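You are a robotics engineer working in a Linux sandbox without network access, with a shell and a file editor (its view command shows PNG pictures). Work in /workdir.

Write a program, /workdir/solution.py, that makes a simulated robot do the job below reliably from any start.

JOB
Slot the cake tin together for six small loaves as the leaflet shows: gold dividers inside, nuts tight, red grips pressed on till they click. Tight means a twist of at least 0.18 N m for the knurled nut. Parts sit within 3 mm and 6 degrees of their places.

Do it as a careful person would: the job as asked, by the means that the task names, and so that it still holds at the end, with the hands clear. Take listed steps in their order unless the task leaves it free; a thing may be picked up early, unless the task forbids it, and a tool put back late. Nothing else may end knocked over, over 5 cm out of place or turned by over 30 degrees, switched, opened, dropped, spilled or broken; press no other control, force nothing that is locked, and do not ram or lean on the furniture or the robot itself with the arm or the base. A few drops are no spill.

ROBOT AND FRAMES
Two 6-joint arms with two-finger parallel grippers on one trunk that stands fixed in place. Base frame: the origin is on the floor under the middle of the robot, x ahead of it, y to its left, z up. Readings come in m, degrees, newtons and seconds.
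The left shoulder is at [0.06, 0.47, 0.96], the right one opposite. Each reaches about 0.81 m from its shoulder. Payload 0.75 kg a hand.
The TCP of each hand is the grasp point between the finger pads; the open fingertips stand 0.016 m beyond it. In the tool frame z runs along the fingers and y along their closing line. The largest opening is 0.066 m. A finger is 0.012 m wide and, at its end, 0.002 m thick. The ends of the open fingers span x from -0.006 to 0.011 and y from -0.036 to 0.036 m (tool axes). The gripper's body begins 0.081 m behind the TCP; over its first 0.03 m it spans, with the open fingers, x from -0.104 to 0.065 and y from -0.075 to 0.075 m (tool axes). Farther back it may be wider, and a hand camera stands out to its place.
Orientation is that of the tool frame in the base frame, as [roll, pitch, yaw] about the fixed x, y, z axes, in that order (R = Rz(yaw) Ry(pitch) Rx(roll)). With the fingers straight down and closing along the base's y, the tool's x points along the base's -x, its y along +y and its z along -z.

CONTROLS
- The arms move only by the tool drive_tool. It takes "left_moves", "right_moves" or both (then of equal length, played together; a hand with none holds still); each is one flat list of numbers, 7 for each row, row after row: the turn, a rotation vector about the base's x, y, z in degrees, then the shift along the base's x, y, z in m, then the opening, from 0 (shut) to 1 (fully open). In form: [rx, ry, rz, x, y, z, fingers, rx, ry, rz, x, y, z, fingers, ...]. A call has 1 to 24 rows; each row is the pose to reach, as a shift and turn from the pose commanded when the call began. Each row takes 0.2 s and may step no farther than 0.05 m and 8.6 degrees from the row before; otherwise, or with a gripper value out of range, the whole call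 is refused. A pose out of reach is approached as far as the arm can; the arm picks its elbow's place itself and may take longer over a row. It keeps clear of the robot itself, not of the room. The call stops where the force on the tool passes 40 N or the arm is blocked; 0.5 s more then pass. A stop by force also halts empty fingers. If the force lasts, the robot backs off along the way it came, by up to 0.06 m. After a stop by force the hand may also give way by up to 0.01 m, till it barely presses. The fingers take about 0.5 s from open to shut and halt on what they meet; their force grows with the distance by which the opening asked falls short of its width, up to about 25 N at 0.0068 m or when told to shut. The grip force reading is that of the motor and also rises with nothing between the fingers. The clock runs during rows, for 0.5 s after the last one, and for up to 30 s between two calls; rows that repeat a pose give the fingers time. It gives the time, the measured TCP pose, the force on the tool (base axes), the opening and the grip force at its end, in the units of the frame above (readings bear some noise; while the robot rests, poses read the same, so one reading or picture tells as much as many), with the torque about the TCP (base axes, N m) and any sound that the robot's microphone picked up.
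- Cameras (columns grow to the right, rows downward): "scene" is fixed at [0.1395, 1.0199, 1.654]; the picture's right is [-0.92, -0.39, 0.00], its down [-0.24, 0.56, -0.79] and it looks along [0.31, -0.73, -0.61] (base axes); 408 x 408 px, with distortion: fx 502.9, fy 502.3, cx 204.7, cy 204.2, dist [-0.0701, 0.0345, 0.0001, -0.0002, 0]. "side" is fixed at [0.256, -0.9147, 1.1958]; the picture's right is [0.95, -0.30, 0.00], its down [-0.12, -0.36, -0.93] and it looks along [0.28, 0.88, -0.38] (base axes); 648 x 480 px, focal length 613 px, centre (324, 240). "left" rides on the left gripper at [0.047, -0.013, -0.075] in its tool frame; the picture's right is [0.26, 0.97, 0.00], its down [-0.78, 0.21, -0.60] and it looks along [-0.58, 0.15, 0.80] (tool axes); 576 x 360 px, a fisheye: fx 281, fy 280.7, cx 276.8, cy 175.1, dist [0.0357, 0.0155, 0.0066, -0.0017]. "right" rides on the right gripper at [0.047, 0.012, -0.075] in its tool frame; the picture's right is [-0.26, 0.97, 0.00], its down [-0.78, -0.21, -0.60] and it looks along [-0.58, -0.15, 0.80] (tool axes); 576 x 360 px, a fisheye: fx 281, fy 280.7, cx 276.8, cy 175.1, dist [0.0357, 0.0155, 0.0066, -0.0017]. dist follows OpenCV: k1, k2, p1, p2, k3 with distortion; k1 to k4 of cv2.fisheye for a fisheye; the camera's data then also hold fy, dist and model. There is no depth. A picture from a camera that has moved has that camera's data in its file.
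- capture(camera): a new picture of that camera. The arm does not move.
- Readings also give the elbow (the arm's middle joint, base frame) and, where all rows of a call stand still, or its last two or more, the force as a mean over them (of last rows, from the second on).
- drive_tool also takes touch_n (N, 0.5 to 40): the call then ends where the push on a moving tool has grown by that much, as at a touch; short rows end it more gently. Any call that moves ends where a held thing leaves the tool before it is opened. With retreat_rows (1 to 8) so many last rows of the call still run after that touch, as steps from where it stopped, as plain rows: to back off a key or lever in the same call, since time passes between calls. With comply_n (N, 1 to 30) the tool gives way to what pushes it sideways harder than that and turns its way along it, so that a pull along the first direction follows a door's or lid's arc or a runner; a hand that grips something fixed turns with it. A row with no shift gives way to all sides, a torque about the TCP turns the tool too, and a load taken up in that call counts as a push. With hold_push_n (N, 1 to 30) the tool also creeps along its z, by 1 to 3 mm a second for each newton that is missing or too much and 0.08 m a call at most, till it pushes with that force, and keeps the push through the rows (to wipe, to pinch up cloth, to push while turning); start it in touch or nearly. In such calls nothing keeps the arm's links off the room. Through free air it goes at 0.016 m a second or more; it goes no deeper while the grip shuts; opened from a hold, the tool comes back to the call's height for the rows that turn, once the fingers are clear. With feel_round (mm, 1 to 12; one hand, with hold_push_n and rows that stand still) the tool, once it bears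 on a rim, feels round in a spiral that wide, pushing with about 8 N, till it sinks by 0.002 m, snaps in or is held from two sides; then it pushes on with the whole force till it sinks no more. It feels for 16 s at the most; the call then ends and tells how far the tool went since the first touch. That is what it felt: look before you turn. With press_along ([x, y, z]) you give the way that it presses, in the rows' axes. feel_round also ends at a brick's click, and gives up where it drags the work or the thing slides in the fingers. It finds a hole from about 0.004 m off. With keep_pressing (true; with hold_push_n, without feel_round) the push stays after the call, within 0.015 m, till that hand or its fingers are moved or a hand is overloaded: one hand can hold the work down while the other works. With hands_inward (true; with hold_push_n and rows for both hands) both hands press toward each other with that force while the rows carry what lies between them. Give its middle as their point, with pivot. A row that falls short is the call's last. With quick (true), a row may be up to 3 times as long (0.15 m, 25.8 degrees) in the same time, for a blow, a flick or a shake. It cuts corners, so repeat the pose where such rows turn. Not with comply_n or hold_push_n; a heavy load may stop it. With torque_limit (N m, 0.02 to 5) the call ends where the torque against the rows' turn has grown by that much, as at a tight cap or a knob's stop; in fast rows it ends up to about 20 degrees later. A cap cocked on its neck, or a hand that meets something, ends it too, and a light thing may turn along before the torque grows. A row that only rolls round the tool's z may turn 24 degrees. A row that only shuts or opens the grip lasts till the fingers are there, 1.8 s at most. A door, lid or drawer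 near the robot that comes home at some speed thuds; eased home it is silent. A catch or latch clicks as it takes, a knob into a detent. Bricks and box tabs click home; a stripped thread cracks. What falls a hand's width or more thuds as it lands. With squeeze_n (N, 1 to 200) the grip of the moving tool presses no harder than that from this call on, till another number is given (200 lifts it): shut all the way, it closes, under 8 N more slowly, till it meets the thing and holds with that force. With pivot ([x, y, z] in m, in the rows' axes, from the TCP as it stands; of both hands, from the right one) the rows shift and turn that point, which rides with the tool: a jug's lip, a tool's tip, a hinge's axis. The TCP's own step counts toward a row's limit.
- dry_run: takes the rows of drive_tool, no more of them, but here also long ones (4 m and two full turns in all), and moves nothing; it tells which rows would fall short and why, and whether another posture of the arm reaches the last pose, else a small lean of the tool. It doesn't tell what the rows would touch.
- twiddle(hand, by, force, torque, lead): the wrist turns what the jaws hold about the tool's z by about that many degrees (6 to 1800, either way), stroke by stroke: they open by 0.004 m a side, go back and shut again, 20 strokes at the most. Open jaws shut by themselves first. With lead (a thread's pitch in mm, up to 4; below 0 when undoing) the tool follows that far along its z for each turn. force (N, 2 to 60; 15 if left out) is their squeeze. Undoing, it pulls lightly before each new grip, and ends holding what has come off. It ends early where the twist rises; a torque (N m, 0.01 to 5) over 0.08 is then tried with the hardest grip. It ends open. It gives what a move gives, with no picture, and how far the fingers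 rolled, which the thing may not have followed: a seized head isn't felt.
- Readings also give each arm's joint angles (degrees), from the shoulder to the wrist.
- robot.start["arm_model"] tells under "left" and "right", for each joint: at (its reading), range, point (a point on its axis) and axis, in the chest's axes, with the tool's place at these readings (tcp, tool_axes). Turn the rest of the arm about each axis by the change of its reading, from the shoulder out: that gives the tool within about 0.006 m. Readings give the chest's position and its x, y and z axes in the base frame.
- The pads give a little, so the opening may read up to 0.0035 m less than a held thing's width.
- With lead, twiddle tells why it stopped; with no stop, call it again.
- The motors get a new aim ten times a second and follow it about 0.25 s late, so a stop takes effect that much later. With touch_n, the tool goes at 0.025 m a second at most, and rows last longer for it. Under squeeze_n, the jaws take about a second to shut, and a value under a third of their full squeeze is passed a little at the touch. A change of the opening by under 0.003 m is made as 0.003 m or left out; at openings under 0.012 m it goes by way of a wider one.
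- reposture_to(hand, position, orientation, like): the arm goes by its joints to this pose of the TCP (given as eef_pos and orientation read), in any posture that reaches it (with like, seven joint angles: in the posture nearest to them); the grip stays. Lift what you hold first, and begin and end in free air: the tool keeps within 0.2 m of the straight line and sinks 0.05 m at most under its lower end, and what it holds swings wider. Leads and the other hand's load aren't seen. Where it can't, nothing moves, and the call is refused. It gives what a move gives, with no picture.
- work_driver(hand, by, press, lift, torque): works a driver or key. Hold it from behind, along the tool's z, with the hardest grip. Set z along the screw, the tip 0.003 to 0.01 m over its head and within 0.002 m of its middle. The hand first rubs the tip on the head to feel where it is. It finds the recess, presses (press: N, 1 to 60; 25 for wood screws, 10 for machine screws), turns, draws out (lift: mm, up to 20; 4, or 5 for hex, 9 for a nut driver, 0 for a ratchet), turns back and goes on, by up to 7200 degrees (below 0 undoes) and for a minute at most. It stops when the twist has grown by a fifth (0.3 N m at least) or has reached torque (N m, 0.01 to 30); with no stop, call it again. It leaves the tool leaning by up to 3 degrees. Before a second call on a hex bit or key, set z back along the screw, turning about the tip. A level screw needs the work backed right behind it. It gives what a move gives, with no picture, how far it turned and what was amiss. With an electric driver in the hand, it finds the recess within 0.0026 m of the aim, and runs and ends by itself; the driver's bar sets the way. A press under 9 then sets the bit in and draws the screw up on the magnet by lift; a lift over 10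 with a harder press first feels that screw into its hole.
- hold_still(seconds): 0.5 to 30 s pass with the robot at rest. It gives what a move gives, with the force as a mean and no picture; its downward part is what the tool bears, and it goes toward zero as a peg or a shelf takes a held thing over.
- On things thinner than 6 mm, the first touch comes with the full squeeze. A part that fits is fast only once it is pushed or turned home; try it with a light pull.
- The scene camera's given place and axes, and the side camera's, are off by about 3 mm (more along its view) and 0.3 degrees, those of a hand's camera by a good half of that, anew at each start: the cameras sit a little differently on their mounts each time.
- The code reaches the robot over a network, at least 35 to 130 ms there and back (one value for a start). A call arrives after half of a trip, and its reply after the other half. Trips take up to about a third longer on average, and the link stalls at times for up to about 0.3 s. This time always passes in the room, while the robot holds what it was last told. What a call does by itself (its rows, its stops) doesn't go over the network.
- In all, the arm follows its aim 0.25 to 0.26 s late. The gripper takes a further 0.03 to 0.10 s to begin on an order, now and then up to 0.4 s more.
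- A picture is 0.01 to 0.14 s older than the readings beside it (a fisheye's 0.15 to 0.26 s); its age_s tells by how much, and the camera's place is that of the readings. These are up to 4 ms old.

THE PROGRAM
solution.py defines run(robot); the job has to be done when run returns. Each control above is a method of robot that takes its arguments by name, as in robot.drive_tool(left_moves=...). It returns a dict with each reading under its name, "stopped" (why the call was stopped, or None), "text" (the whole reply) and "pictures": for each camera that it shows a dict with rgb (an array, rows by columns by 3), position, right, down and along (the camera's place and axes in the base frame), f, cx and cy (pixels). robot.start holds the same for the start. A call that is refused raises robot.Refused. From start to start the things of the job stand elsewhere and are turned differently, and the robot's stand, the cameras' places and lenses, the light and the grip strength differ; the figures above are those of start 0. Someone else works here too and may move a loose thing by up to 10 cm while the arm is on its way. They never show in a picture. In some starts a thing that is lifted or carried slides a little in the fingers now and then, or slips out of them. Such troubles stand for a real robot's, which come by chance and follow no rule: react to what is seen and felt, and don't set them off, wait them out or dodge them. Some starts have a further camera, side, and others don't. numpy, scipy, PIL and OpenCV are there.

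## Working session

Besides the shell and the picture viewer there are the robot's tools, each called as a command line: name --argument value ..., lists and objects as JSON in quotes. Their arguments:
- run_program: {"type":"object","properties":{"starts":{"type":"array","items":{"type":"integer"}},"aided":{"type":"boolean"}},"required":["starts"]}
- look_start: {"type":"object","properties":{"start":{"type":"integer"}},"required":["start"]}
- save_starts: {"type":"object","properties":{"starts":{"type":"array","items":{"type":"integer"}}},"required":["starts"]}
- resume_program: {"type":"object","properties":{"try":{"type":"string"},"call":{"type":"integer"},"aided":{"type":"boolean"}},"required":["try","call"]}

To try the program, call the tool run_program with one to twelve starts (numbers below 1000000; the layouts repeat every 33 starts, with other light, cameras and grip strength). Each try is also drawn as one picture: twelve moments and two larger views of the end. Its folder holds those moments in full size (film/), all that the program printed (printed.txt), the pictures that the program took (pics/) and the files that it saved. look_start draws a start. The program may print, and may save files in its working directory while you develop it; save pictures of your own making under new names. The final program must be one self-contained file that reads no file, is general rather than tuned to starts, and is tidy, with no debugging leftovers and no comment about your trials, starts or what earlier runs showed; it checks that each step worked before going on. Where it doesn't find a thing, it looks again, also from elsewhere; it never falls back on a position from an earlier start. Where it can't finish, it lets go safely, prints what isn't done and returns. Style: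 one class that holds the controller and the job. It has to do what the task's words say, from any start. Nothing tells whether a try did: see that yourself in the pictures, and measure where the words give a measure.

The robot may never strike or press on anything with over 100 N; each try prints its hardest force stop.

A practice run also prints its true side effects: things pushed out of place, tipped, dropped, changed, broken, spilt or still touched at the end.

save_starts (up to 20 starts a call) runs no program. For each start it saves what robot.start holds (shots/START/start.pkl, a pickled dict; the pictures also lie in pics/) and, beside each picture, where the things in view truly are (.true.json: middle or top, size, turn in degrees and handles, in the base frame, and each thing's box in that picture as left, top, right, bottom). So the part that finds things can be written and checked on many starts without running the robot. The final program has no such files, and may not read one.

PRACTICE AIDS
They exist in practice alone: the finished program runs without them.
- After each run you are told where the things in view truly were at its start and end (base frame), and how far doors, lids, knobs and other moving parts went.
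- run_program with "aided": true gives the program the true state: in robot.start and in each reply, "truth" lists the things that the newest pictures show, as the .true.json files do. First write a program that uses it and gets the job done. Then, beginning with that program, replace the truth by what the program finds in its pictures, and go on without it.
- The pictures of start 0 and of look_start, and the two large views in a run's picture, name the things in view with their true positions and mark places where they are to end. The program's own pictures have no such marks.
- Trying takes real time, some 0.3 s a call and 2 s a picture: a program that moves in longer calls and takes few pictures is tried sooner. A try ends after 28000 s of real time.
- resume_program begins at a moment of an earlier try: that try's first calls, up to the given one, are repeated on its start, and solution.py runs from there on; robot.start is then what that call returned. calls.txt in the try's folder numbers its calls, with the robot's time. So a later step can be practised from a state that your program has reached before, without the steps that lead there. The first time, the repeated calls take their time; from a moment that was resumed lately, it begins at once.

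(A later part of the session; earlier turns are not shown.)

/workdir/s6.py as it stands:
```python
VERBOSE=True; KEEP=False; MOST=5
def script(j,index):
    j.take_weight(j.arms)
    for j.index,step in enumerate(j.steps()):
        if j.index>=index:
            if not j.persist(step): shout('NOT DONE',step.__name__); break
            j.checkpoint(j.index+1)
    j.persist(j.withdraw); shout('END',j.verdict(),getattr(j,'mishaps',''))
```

View /workdir/v/a.png

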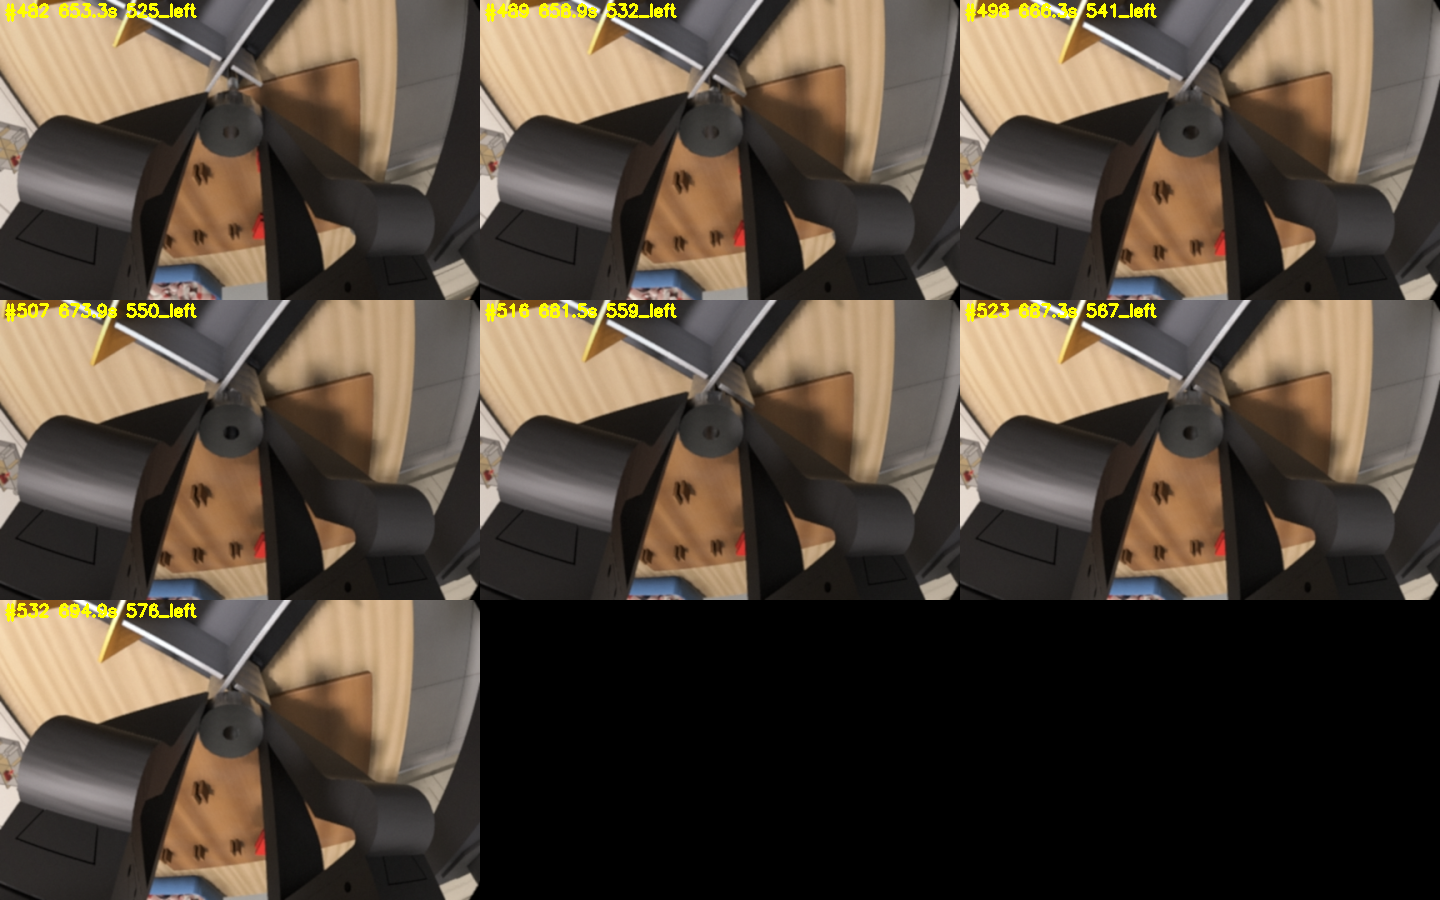

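```bash
cd /workdir && ls && wc -l p*.py devwrap.py s6.py && cat mk.sh
```

```text
an1.py
an2.py
an3.py
bak7
base0.py
bundle0.pkl
data.py
dev.py
devwrap.py
e1.py
e2.py
e3.py
ed.py
exp.py
exp_fric.py
faults
fit_finger.py
kin.py
lp.py
m1.py
m2.py
mk.sh
mock.py
mont.py
o1.txt
o2.txt
p1_geo.py
p2_vis.py
p2_w_sweep.py
p3_parts.py
p3_q_loose.py
p3_r_hand.py
p3_s_arm.py
p4_a_core.py
p4_b_survey.py
p4_c_loose.py
p4_d_tin.py
p4_e_walls.py
p4_f_nuts.py
p4_g_grips.py
p4_h_job.py
p5_run.py
pc.py
pics
pk.py
plot.py
replay.py
runs
rv.py
s1.py
s2.py
s3.py
s4.py
s5.py
s6.py
s7.py
shots
sim.py
simall.sh
solution.py
start0
t.py
t10.py
t11.py
t12.py
t13.py
t14.py
t15.py
t2.py
t3.py
t4.py
t5.py
t6.py
t7.py
t8.py
t9.py
truthutil.py
v
x1.py
x2.py
x3.py
x4.py
x5.py
xc.py
   108 p1_geo.py
   381 p2_vis.py
    67 p2_w_sweep.py
   111 p3_parts.py
   178 p3_q_loose.py
    83 p3_r_hand.py
   162 p3_s_arm.py
   420 p4_a_core.py
   168 p4_b_survey.py
   150 p4_c_loose.py
   158 p4_d_tin.py
   232 p4_e_walls.py
   166 p4_f_nuts.py
    86 p4_g_grips.py
   155 p4_h_job.py
     4 p5_run.py
    12 pc.py
     9 pk.py
    22 plot.py
   140 devwrap.py
     8 s6.py
  2820 total
#!/bin/bash
# mk.sh script.py -> dev solution ; mk.sh -> final solution
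cd /workdir
if [ -n "$1" ]; then cat p[1-4]_*.py devwrap.py $1 > solution.py; else cat p[1-5]_*.py > solution.py; fi
python -m pyflakes solution.py 2>/dev/null | head; python -c "import ast;ast.parse(open('/workdir/solution.py').read())"; wc -l solution.py
```

```bash
cd /workdir && cat p4_a_core.py p4_b_survey.py
```

```text
# ----------------------------------------------------------------- the job

CLEAR_HEIGHT, CARRY_HEIGHT = 0.89, 0.935
WALL_OPENING, CLIP_OPENING = 0.022, 0.036
STAND_LEEWAY = 0.042
# Where to try a wall next, along and across itself, each time that it meets something on its way down.
FEELING = MM * np.array([(0, 0, 0), (0, 0, 0), (0, 1.5, 0), (0, -1.5, 0), (2, 0, 0), (-2, 0, 0)])
PAD = np.array([PAD_X, 0, 11 * MM])


def planar(shift_mm, turn_deg):
    return spread((shift_mm, shift_mm, 0), (0, 0, turn_deg))


class TinFitter:
    """Keeps track of the arms and the parts by sight, and puts the tin together."""

    def __init__(self, robot):
        self.robot, self.readings, self.clicks = robot, robot.start, 0
        self.nodes, self.doubt = [], np.zeros((0, 0))
        self.left, self.right = self.arms = [self.make_arm(side) for side in ("left", "right")]
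        self.cameras = [self.enrol(make_node(camera_pose(shot), name=name), spread((3, 3, 5), 0.3))
                        for name, shot in robot.start["pictures"].items() if name not in ("left", "right")]
        self.plate = self.enrol(make_node(np.eye(4), None, PLATE, "floor plate"), planar(0, 0))
        self.small = self.make_stand("small stand", SMALL_STAND, LONG_WALL, SMALL_ROWS)
        self.large = self.make_stand("large stand", LARGE_STAND, CROSS_WALL, LARGE_ROWS)
        self.walls = self.small.walls + self.large.walls
        self.bodies, self.loose, self.fallen, self.front, self.backdrop = [], [], [], None, np.zeros((0, 3))
        self.corners = [Record(name="nut", seat=pose((i * STUD_AT[0], j * STUD_AT[1], NUT_SEAT)), part=None, done=False)
                        for i, j in ((1, 1), (-1, 1), (-1, -1), (1, -1))]
        self.sides = [Record(name="grip", seat=grip_seat(row), part=None, done=False) for row in LONG_ROWS[::2]]

    def make_arm(self, side):
        start = self.robot.start
        arm = arm_geometry(start, side)
        arm.read = pose(start[side + "_eef_pos"], rpy_axes(start[side + "_orientation"]))
        arm.joints, arm.gap = backward(arm, arm.read), start[side + "_finger_gap"]
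        arm.aim, arm.slack, arm.bias = arm.joints - lag_model(arm, arm.joints)[0], np.zeros(6), np.zeros(6)
        arm.opening, arm.held = OPEN, None
        arm.hand = self.enrol(make_node(arm.read), ARM_DOUBT)
        self.assume_errors(arm, np.zeros(len(ARM_DOUBT)))
        arm.pad = self.enrol(make_node(pose(PAD), arm.hand), spread(0, 0))
        shot = start["pictures"][side]
        arm.given = inverse(arm.read) @ camera_pose(shot)
        arm.mount = find_mount(shot, arm.gap, arm.given)
        return arm

    def make_stand(self, name, shape, wall_shape, rows):
        stand = self.enrol(make_node(np.eye(4), None, shape, name), planar(0, 0))
        stand.walls = [self.enrol(make_node(flat(0, y, BOARD_THICK), stand, wall_shape, "wall"),
                                  spread((1, 0.3, 0.2), (0.5, 0, 0.1))) for y in rows]
        for wall in stand.walls:
            wall.stand, wall.home, wall.seat, wall.done = stand, wall.local, None, False
        return stand

    def other(self, arm):
        return self.right if arm is self.left else self.left

    # ---- what is believed, and how surely

    def enrol(self, node, deviations):
        """Gives a node its rows in the joint covariance of all that is estimated."""
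        node.rows, node.link = len(self.doubt) + np.arange(len(deviations)), np.eye(6)
        self.doubt = block_diag(self.doubt, np.diag(deviations ** 2))
        self.nodes.append(node)
        return node

    def loosen(self, node, deviations, anew=False):
        if anew:
            self.doubt[node.rows] = self.doubt[:, node.rows] = 0
        self.doubt[node.rows, node.rows] += deviations ** 2

    def loosen_walls(self, deviation):
        """The walls in the tin may have slid along the pegs' rows, all together."""
        slide = np.zeros(len(self.doubt))
        for wall in self.walls:
            if wall.parent is self.plate:
                slide[wall.rows[:3]] = deviation * wall.local[0, :3]
        self.doubt += np.outer(slide, slide)

    def assume_errors(self, arm, errors, share=1.0):
        """Starts afresh on an arm's errors, with a share of the doubt that there is about any such arm."""
        self.loosen(arm.hand, ARM_DOUBT, anew=True)
        self.doubt[np.ix_(arm.hand.rows, arm.hand.rows)] = share ** 2 * arm_doubt(arm)
        arm.errors, arm.hand.local = errors, true_pose(arm, arm.joints, errors)

    def weigh(self, views, bodies, draws=2500):
        """Fits the belief to some views, without changing it yet."""
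        involved = bodies + [view.node for view in views]
        nodes = [node for node in self.nodes if any(hangs_on(other, node) for other in involved)]
        links = np.zeros((len(nodes), 6, len(self.doubt)))
        for arm in self.arms:
            arm.hand.link = error_link(arm, arm.joints, arm.errors)
        for link, node in zip(links, nodes):
            link[:, node.rows] = node.link
        links = np.vstack(links)
        sizes, ways = np.linalg.eigh(links @ self.doubt @ links.T)
        sizes, ways = np.sqrt(sizes[sizes > 1e-10]), ways[:, sizes > 1e-10]
        before = [node.local for node in nodes]
        result = fit(views, bodies, nodes, ways * sizes, without(self.bodies + self.loose, *bodies), draws)
        for node, local in zip(nodes, before):
            node.local = local
        result.gain, result.bodies, result.views = self.doubt @ links.T @ (ways / sizes), bodies, views
        return result

    def believe(self, result):
        change = result.gain @ result.state
        self.doubt -= result.gain @ (np.eye(len(result.state)) - np.linalg.inv(result.information)) @ result.gain.T
        for node in without(self.nodes, self.left.hand, self.right.hand):
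            node.local = node.local @ nudge(change[node.rows])
        for arm in self.arms:
            arm.errors = arm.errors + change[arm.hand.rows]
            arm.hand.local = true_pose(arm, arm.joints, arm.errors)

    @staticmethod
    def evidence(result, node):
        """How many edge points of a node's bodies a fit could see, and which share of them it found."""
        own = np.array([hangs_on(body, node) for body in result.bodies], bool)
        count = result.count[own].sum()
        return count, result.count[own] @ result.share[own] / (count + 1e-6)

    def place_hand(self, arm, read):
        """Takes a new reading. What the last look told beyond the arm's fixed errors fades on the way."""
        distance, angle = apart(read, arm.read)
        kept, rows = np.exp(-distance / 0.15 - angle / 0.7), arm.hand.rows[-6:]
        self.doubt[rows] *= kept
        self.doubt[:, rows] *= kept
        self.doubt[rows, rows] += (1 - kept ** 2) * DRIFT ** 2
        arm.errors[-6:] *= kept
        arm.read, arm.joints = read, backward(arm, read)
        arm.hand.local = true_pose(arm, arm.joints, arm.errors)

    def obstacles(self, *unwanted):
        """Points on all that is known to stand on the table."""
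        bodies = without(self.bodies + self.loose, *unwanted, *(arm.held for arm in self.arms))
        return np.vstack([apply(world(body), body.shape.points) for body in bodies] + [self.backdrop])

    # ---- looking

    def arm_boxes(self, *arms):
        return [solid for arm in arms for solid in arm_solids(arm, arm.joints, arm.gap, arm.hand.local)]

    def hand_view(self, arm):
        shot = self.robot.capture(camera=arm.side)["pictures"][arm.side]
        self.place_hand(arm, camera_pose(shot) @ inverse(arm.given))
        return make_view(shot, make_node(arm.mount, arm.hand), finger_mask(shot, arm.mount, arm.gap),
                         self.arm_boxes(self.other(arm)))

    def views(self, *arms, fixed=False):
        """New pictures from these hands, and from the fixed cameras if asked."""
        time.sleep(0.25)
        views = [self.hand_view(arm) for arm in arms]
        for camera in self.cameras if fixed else []:
            shot = self.robot.capture(camera=camera.name)["pictures"][camera.name]
            views.append(make_view(shot, camera, None, self.arm_boxes(*self.arms)))
        return views

    def look(self, *arms):
        """Takes pictures and corrects the belief by all that shows where it is expected."""
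        views = self.views(*arms)
        self.loosen_walls(0.2 * MM)
        for node in (self.plate, self.small, self.large):
            self.loosen(node, planar(0.4, 0.1))
        whole = self.weigh(views, self.bodies)
        for node in (self.plate, self.small, self.large):
            count, share = self.evidence(whole, node)
            if count > 25 and share < 0.52:
                doubt = self.doubt.copy()
                self.loosen(node, planar(9, 2))
                pushed = self.weigh(views, self.bodies, 6000)
                if self.evidence(pushed, node)[1] > max(0.57, share + 0.17):
                    whole = pushed
                else:
                    self.doubt = doubt
        kept = [body for body, count, share in zip(self.bodies, whole.count, whole.share) if count < 8 or share > 0.25]
        result = self.weigh(views, kept, 4000) if 0 < len(kept) < len(self.bodies) else whole
        if kept and result.total > 0.4 and result.count.sum() > 15:
            self.believe(result)
        return whole

    def calibrate(self, arm, view):
        """Searches widely for the errors of an arm that explain its picture best."""
        best, before, chance = None, (arm.errors, arm.hand.local, self.doubt.copy()), np.random.default_rng(0)
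        for errors in [arm.errors, *chance.multivariate_normal(0 * ARM_DOUBT, arm_doubt(arm), 30)]:
            self.assume_errors(arm, errors, 0.45)
            result = self.weigh([view], self.bodies, 4000)
            share = result.total * result.count.sum() / (result.count.sum() + 10)
            if best is None or share > best.share:
                best = Record(share=share, errors=errors + (result.gain @ result.state)[arm.hand.rows])
            if share > 0.66:
                break
        if best.share > 0.62 or self.front is None:
            self.assume_errors(arm, best.errors)
        else:
            arm.errors, arm.hand.local, self.doubt = before

    # ---- moving

    def note(self, reply):
        self.readings = reply
        self.clicks += any(word in str(reply.get("heard")) for word in ("snap", "click"))
        for arm in self.arms:
            self.place_hand(arm, pose(reply[arm.side + "_eef_pos"], rpy_axes(reply[arm.side + "_orientation"])))
            arm.gap = reply[arm.side + "_finger_gap"]
        return reply

    def send(self, aims, contact=False, **options):
        """Sends rows that take the arms' commanded joints through the aims, given for each side."""
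        arms = [arm for arm in self.arms if arm.side in aims]
        for arm in arms:
            start, rows = forward(arm, arm.aim)[0], []
            for aim in aims[arm.side]:
                rows += self.row(arm, start, aim)
                arm.slack = np.clip(arm.slack + (aim - arm.aim) / lag_model(arm, aim)[1], -1, 1)
                arm.aim = aim
            options[arm.side + "_moves"] = rows
        reply = self.note(self.robot.drive_tool(**options))
        if reply["stopped"]:
            self.take_weight(arms)
        elif not contact:
            for arm in arms:
                self.learn_lag(arm)
        for arm in filter(self.has_lost, self.arms):
            raise RuntimeError(f"the {arm.held.name} has slipped out of the fingers")
        return reply

    @staticmethod
    def has_lost(arm):
        return arm.held is not None and arm.gap < arm.grasp / 2

    def take_weight(self, arms):
        """Commands arms to stay where they are. After a stop they would sag, under a command that isn't known exactly."""
        for arm in arms:
            arm.slack = np.zeros(6)
            arm.aim = self.aim_for(arm, arm.joints, arm.slack)
            tool = forward(arm, arm.aim)[0]
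            angles = Rotation.from_matrix(tool[:3, :3]).as_euler("xyz", degrees=True)
            try:
                self.note(self.robot.reposture_to(hand=arm.side, position=tool[:3, 3].tolist(), orientation=angles.tolist(),
                                                  like=list(self.readings[arm.side + "_joint angles"])))
            except self.robot.Refused:
                arm.aim = arm.joints

    @staticmethod
    def row(arm, start, aim):
        tool = forward(arm, aim)[0]
        return [float(value) for value in
                (*turn_of(tool @ inverse(start)) / DEG, *(tool[:3, 3] - start[:3, 3]), arm.opening / OPEN)]

    @staticmethod
    def aim_for(arm, joints, slack):
        """The command at which an arm comes to rest at these joint angles, having come from the side of its slack."""
        sag, play = lag_model(arm, joints)
        return joints - sag + slack * play + arm.bias

    def learn_lag(self, arm):
        miss = self.aim_for(arm, arm.joints, arm.slack) - arm.aim
        arm.bias = arm.bias - miss * np.where(np.abs(miss) > 0.5 * DEG, 0.85, 0.6)

    def drive(self, paths, contact=False, **options):
        """Takes arms along paths of joint readings, leading them by their sag and play."""
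        arms = [arm for arm in self.arms if arm.side in paths]
        count = max(len(path) for path in paths.values())
        aims, rows = {}, {arm.side: [] for arm in arms}
        for arm in arms:
            path, slack, aims[arm.side] = np.array([arm.joints, *paths[arm.side]]), arm.slack, [arm.aim]
            path = np.array([np.interp(np.linspace(0, len(path) - 1, count + 1), np.arange(len(path)), joint)
                             for joint in path.T]).T
            for last, joints in zip(path, path[1:]):
                slack = np.clip(slack + (joints - last) / (0.15 * DEG), -1, 1)
                aims[arm.side].append(self.aim_for(arm, joints, slack))
        for k in range(count):
            steps = [apart(*(forward(arm, aim)[0] for aim in aims[arm.side][k:k + 2])) for arm in arms]
            parts = int(np.max(np.divide(steps, (0.046, 8 * DEG)))) + 1
            for side, path in aims.items():
                rows[side] += list(np.linspace(path[k], path[k + 1], parts + 1)[1:])
        for first in range(0, len(rows[arms[0].side]), 24):
            reply = self.send({side: path[first:first + 24] for side, path in rows.items()}, contact, **options)
            if reply["stopped"]:
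                if not contact:
                    raise RuntimeError(f"a move was stopped: {reply['stopped']}")
                break
        return reply

    @staticmethod
    def route(arm, poses, step=0.038):
        """Joint readings along straight lines through the poses."""
        path = []
        for start, goal in zip([arm.hand.local, *poses], poses):
            count = int(np.max(np.divide(apart(start, goal), (step, step * 180 * DEG)))) + 1
            path += [joints_for(arm, between(start, goal, (k + 1) / count)) for k in range(count)]
< truncated lines 294-327 >
...1, CARRY_HEIGHT, 0.015):
            tools = [true_pose(arm, joints, arm.errors) for joints in self.air_route(arm, goal, height)]
            if all(min(*room(tool, arm.gap, points, TABLE + 0.02), cdist(apply(tool, held), points).min()) > 0.016
                   for tool in tools if tool[2, 3] > height - MM):
                break
        self.fly([(arm, goal)], height)

    def go(self, goals, tolerance=None, step=0.038, rounds=6):
        """Moves hands straight to their goals, given as (arm, pose), and corrects them till within the tolerance."""
        for _ in range(rounds if tolerance else 1):
            self.drive({arm.side: self.route(arm, [goal], step) for arm, goal in goals})
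            goals = [(arm, goal) for arm, goal in goals if tolerance and
                     np.any(np.array(apart(arm.hand.local, goal)) > (tolerance, 7 * tolerance))]
            if not goals:
                break

    def rise(self, height, *arms, step=0.038):
        self.go([(arm, within_reach(arm, shifted(arm.hand.local, height * Z))) for arm in arms], step=step)

    def lower(self, arm, goal, stage=12 * MM):
        """Lowers a hand in short stages, so that what it meets gets a light push only. Returns the height left."""
        while True:
            above = arm.hand.local[2, 3] - goal[2, 3]
            drop = min(stage, above + 1.5 * MM)
            self.drive({arm.side: self.route(arm, [shifted(goal, (above - drop) * Z)], 5 * MM)}, contact=True)
            left = arm.hand.local[2, 3] - goal[2, 3]
            if left < MM or above - left < 0.3 * drop:
                return left
            if above - left > drop - 3 * MM:
                self.learn_lag(arm)

    def relax(self, *arms):
        """Takes the load off hands that have been pushing."""
        for arm in arms:
            arm.slack = np.zeros(6)
        self.drive({arm.side: [arm.joints] for arm in arms}, True)

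    def fingers(self, opening, *arms, squeeze=200):
        squeezes = np.broadcast_to(squeeze, len(arms))
        for arm, own in zip(arms, np.broadcast_to(opening, len(arms))):
            arm.opening = own
        for force in np.unique(squeezes):
            self.send({arm.side: [arm.aim] * 2 for arm, own in zip(arms, squeezes) if own == force}, True,
                      squeeze_n=float(force))

    def close_on(self, goals, width, squeeze=200):
        """Brings open hands down to their goals and shuts them. True if each has met a thing of that width."""
        arms = [arm for arm, _ in goals]
        self.go([(arm, within_reach(arm, shifted(goal, 0.024 * Z))) for arm, goal in goals], 1.5 * MM)
        if any(self.lower(arm, goal) > 3.5 * MM for arm, goal in goals):
            return False
        self.go(goals, 1.2 * MM, rounds=2)
        self.fingers(0, *arms, squeeze=squeeze)
        return all(max(0.4 * size, size - 4.5 * MM) < arm.gap < size + 2.5 * MM
                   for arm, size in zip(arms, np.broadcast_to(width, len(arms))))

    def let_go(self, opening, *arms, height=0.045):
        """Opens hands where they are and lifts them clear."""
        for arm in arms:
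            arm.held = None
        self.fingers(opening, *arms)
        self.rise(height, *arms, step=0.02)

    def hold(self, arm, part, frame):
        """Notes that a hand holds a part, which has this pose in the tool's frame."""
        arm.held, arm.grasp, arm.pad.local = part, arm.gap, pose(PAD)
        part.parent, part.local = arm.pad, inverse(arm.pad.local) @ frame
        self.loosen(arm.pad, spread((1, 0.25, 1), (0.3, 1, 0.3)), anew=True)

    def park_pose(self, arm):
        return pose(arm.shoulder + (0.24, 0, 0.08), hand_axes(0))

    def park(self, *arms):
        paths = {arm.side: self.air_route(arm, self.park_pose(arm), 0.95) for arm in arms
                 if apart(arm.hand.local, self.park_pose(arm))[0] > 0.03}
        if paths:
            self.drive(paths)

    def viewpoint(self, arm, target, distance, heading=None, steep=70, avoid=None):
        """An easy pose from which a hand's camera sees the target, clear of the other hand's poses in `avoid`."""
        heading = bearing(arm, target) if heading is None else heading
        choices = []
        for swing, down, farther in product(range(-45, 46, 15), range(30, 76, 10), (1, 1.25, 1.5)):
            axes = hand_axes(heading + swing * DEG, (70 - down) * DEG)
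            eye = target - distance * farther * hand_axes(heading + swing * DEG, (90 - down) * DEG)[:, 2]
            tool = pose(eye - axes @ arm.mount[:3, 3], axes)
            if tool[2, 3] > CLEAR_HEIGHT:
                choices.append((max(effort(arm, tool), 0.6) ** 2 + abs(swing) / 60 + abs(down - steep) / 40 + farther, tool))
        points = self.obstacles()
        for _, tool in sorted(choices, key=lambda choice: choice[0]):
            tool = within_reach(arm, tool)
            if min(room(tool, OPEN, points, TABLE)) > 0.03 and (avoid is None or hands_gap(tool, avoid).min() > 0.025):
                return tool
        raise RuntimeError("no place to look from")

    # ---- finding things

    def locate(self, node, views, low, high, yaws):
        """Searches a part of the table for the plate or a stand, with the walls that it carries."""
        group = [node] + [wall for wall in self.walls if hangs_on(wall, node)]
        known = [body for body in self.bodies if not hangs_on(body, node)]
        fixed = [view for view in views if view.node.parent is None]
        guesses = []
        for some in [fixed] * bool(fixed) + [[view] for view in views if view.node.parent is not None]:
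            for frame, merit in sweep(some, node, group, low, high, yaws, solids_of(known), count=2):
                taken = any(apart(frame, body.local)[0] < 0.18 for body in known if body.parent is None)
                if merit > 3 and not taken and all(apart(frame, other)[0] > 8 * MM for other in guesses):
                    guesses.append(frame)
        before, best = node.local, None
        self.loosen(node, planar(12, 3), anew=True)
        for node.local in guesses:
            result = self.weigh(views, group + known, 6000)
            count, share = self.evidence(result, node)
            result.frame, result.worth = node.local, result.merit - 0.3 * result.count.sum()
            if count > 30 and share > 0.42 and (best is None or result.worth > best.worth):
                best = result
        node.local = before if best is None else best.frame
        if best is not None:
            self.bodies = known + group + [body for body in without(self.bodies, *known, *group)]
            self.believe(best)
        return best is not None

    def reconcile(self, views):
        """Fits the belief to some views, and calibrates an arm anew if its picture doesn't agree with the rest."""
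        result = self.weigh(views, self.bodies, 6000)
        doubtful = [(arm, view) for view, share in zip(views, result.by_view) for arm in self.arms
                    if view.node.parent is arm.hand and share < 0.64]
        if doubtful:
            for node in (self.plate, self.small, self.large):
                self.loosen(node, planar(2, 0.4))
            for arm, view in doubtful:
                self.calibrate(arm, view)
            result = self.weigh(views, self.bodies)
        if result.total > 0.4:
            self.believe(result)

    def survey(self):
        """Finds the stands and the plate, which way the pegs run and which walls are gold."""
        regions = [(self.small, (0.35, 0.05), (0.72, 0.52), np.arange(-114, -65, 3) * DEG),
                   (self.large, (0.35, -0.55), (0.72, -0.1), np.arange(-24, 25, 3) * DEG),
                   (self.plate, (0.3, -0.25), (0.72, 0.25), np.arange(-45, 45, 3) * DEG)]
        kept = []
        for left, right, lean in (((0.34, 0.3), (0.37, -0.1), -6), ((0.33, 0.1), (0.37, -0.36), -3),
                                  ((0.3, 0.45), (0.3, -0.02), -14), ((0.42, 0.3), (0.42, -0.25), 0)):
            self.fly([(arm, pose((*place, 1.04), hand_axes(0, lean * DEG)))
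                      for arm, place in zip(self.arms, (left, right))], 1.0)
            views = self.views(*self.arms, fixed=True)
            if self.bodies:
                self.reconcile(views)
            for _ in range(2):
                found = [region for region in regions if self.locate(region[0], views, *region[1:])]
                regions = without(regions, *found)
                if found:
                    self.reconcile(views)
            if not regions:
                for view in views:
                    view.by_hand, view.node = view.node.parent is not None, make_node(world(view.node))
                kept += views
                if len(kept) > len(views) and self.tell_pegs([view for view in kept if view.by_hand]):
                    break
        else:
            raise RuntimeError("can't make out the " + (regions[0][0].name if regions else "pegs"))
        for stand, golden in ((self.small, 1), (self.large, 2)):
            order = np.argsort(-goldness(kept, stand.walls, solids_of(self.bodies)))
            for rank, index in enumerate(order):
                stand.walls[index].gold = rank < golden
            stand.home = stand.local
        self.front = apply(self.small.local, box_corners(*self.small.shape.boxes[0]))[:, 0].min()
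        # The leaflet leans behind the stands, and the hands keep out of there.
        x, y = self.front + 0.365, (self.small.local + self.large.local)[1, 3] / 2
        self.backdrop = np.array([(x + 0.3 * z, y + side, TABLE + z)
                                  for side in np.linspace(-0.18, 0.18, 19) for z in np.linspace(0, 0.33, 17)])

    def tell_pegs(self, views):
        """Turns the plate's frame so that its x runs along the pegs' rows. False if the pictures don't tell."""
        solids = solids_of(without(self.bodies, self.plate))
        frames = [self.plate.local @ flat(0, 0, 0, angle) for angle in (0, 90 * DEG)]
        found = [peg_darkness(views, frame, solids) for frame in frames]
        dark = [np.mean(values) if values else 0.08 for values in found]
        if not any(found) or abs(dark[0] - dark[1]) < 0.12:
            return False
        self.plate.local = frames[np.argmax(dark)]
        self.loosen(self.plate, planar(1.5, 0.4), anew=True)
        return True

    def confirm(self, node, *arms):
        """Looks at the plate or a stand, and searches for it if it isn't where it was. True if it was there."""
        result = self.look(*arms)
        count, share = self.evidence(result, node)
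        if count > 15 and share > 0.4:
            return True
        place, yaw = node.local[:3, 3], yaw_of(node.local)
        for attempt in range(3):
            if attempt:
                heading = bearing(arms[0], place) + (attempt - 1) * 0.5
                self.fly([(arms[0], self.viewpoint(arms[0], place, 0.3, heading))], CARRY_HEIGHT)
            views = self.views(*arms, fixed=True)
            if self.locate(node, views, place - 0.13, place + 0.13, yaw + np.arange(-42, 43, 3) * DEG):
                self.reconcile(views)
                return False
        raise RuntimeError(f"can't find the {node.name}")

    def board_edge(self, place):
        """How far a place lies outside the small stand's board, and the heading that leads out over the nearest edge."""
        distance, out = off_board(self.small.local, self.small.shape, place)
        return distance, yaw_of(self.small.local) + np.arctan2(out[1], out[0])

    def supports(self, place, size):
        """The floors on which a thing of this size may lie at a place, and the edge on which it may lean, if any."""
        outside, heading = self.board_edge(place)
        on_plate = np.abs(apply(inverse(self.plate.local), place)[:2]).max() < PLATE_HALF
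        floors = [TABLE + BOARD_THICK] * int(outside < 7 * MM) + [TABLE + PLATE_THICK * on_plate] * int(outside > 5 * MM)
        return floors, heading if -5 * MM < outside < size + 10 * MM else None

    def note_loose(self, view, low=SEARCH_LOW, high=SEARCH_HIGH):
        """Brings the list of loose nuts and grips up to date with a view."""
        others = [body for body in self.bodies if body.parent is not None]
        solids = solids_of(others) + [(self.plate.local, np.array([[(-0.11, -0.11, 0), (0.11, 0.11, 0.1)]]))] * any(
            body.parent is self.plate for body in others)
        eye, found = world(view.node)[:3, 3], []
        for name, shape, spot, fit_part, least in (("nut", NUT, spot_nuts, fit_nut, 0.5),
                                                   ("grip", GRIP, spot_grips, fit_grip, 0.4)):
            for guess in spot(view, solids, low, high):
                result = fit_part([view], guess, *self.supports(guess[:3, 3], shape.points[:, 0].max()), others)
                part = make_node(result.frame, None, shape, name)
                part.flat, part.range = result.flat, length(result.frame[:3, 3] - eye)
                shows = np.isfinite(seen_colours([view], apply(part.local, shape.points), [])).mean()
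                fresh = all(apart(part.local, other.local)[0] > 0.015 for other in found)
                if result.merit > least and shows > 0.85 and fresh:
                    found.append(part)
        for old in self.loose:
            place = world(old)[:3, 3]
            around = place + np.c_[circle(0.02, 6), np.zeros(6)]
            in_sight = (not np.isnan(seen_colours([view], around, solids)).any() and length(place - eye) < 0.3
                        and np.all((low < around[:, :2]) & (around[:, :2] < high)))
            same = [part for part in found if part.name == old.name and length(part.local[:3, 3] - place) < 0.02]
            if same and same[0].range > 1.5 * old.range and apart(same[0].local, world(old))[0] < 6 * MM:
                found = without(found, same[0])
            elif same or in_sight:
                self.loose = without(self.loose, old)
        for part in found:
            if self.board_edge(part.local[:3, 3])[0] < 0:
                hang(part, self.small)
        self.loose += found
        return found

    def parts(self, name):
        return [part for part in self.loose if part.name == name]

    def search_loose(self, wanted, most=None):
        """Looks over the table around the small stand and the tin till `wanted` is satisfied with what lies there."""
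        arm = self.left
        arm.opening = OPEN
        places = [apply(self.small.local, (x, y, 0)) for x, y in (
            (0.11, -0.1), (-0.08, -0.1), (0.19, -0.14), (0, -0.2), (-0.2, -0.05), (0.07, 0.04), (-0.08, 0.05),
            (0.2, -0.02), (-0.2, -0.18), (0.3, -0.12), (0, -0.08), (0.2, 0.1), (-0.3, -0.1))]
        for place in (places + list(self.plate.local[:3, 3] + np.c_[circle(0.17, 6), np.zeros(6)]))[:most]:
            self.fly([(arm, self.viewpoint(arm, place, 0.26))], CARRY_HEIGHT)
            self.note_loose(self.look(arm).views[0])
            if wanted():
                return True
        return False
```

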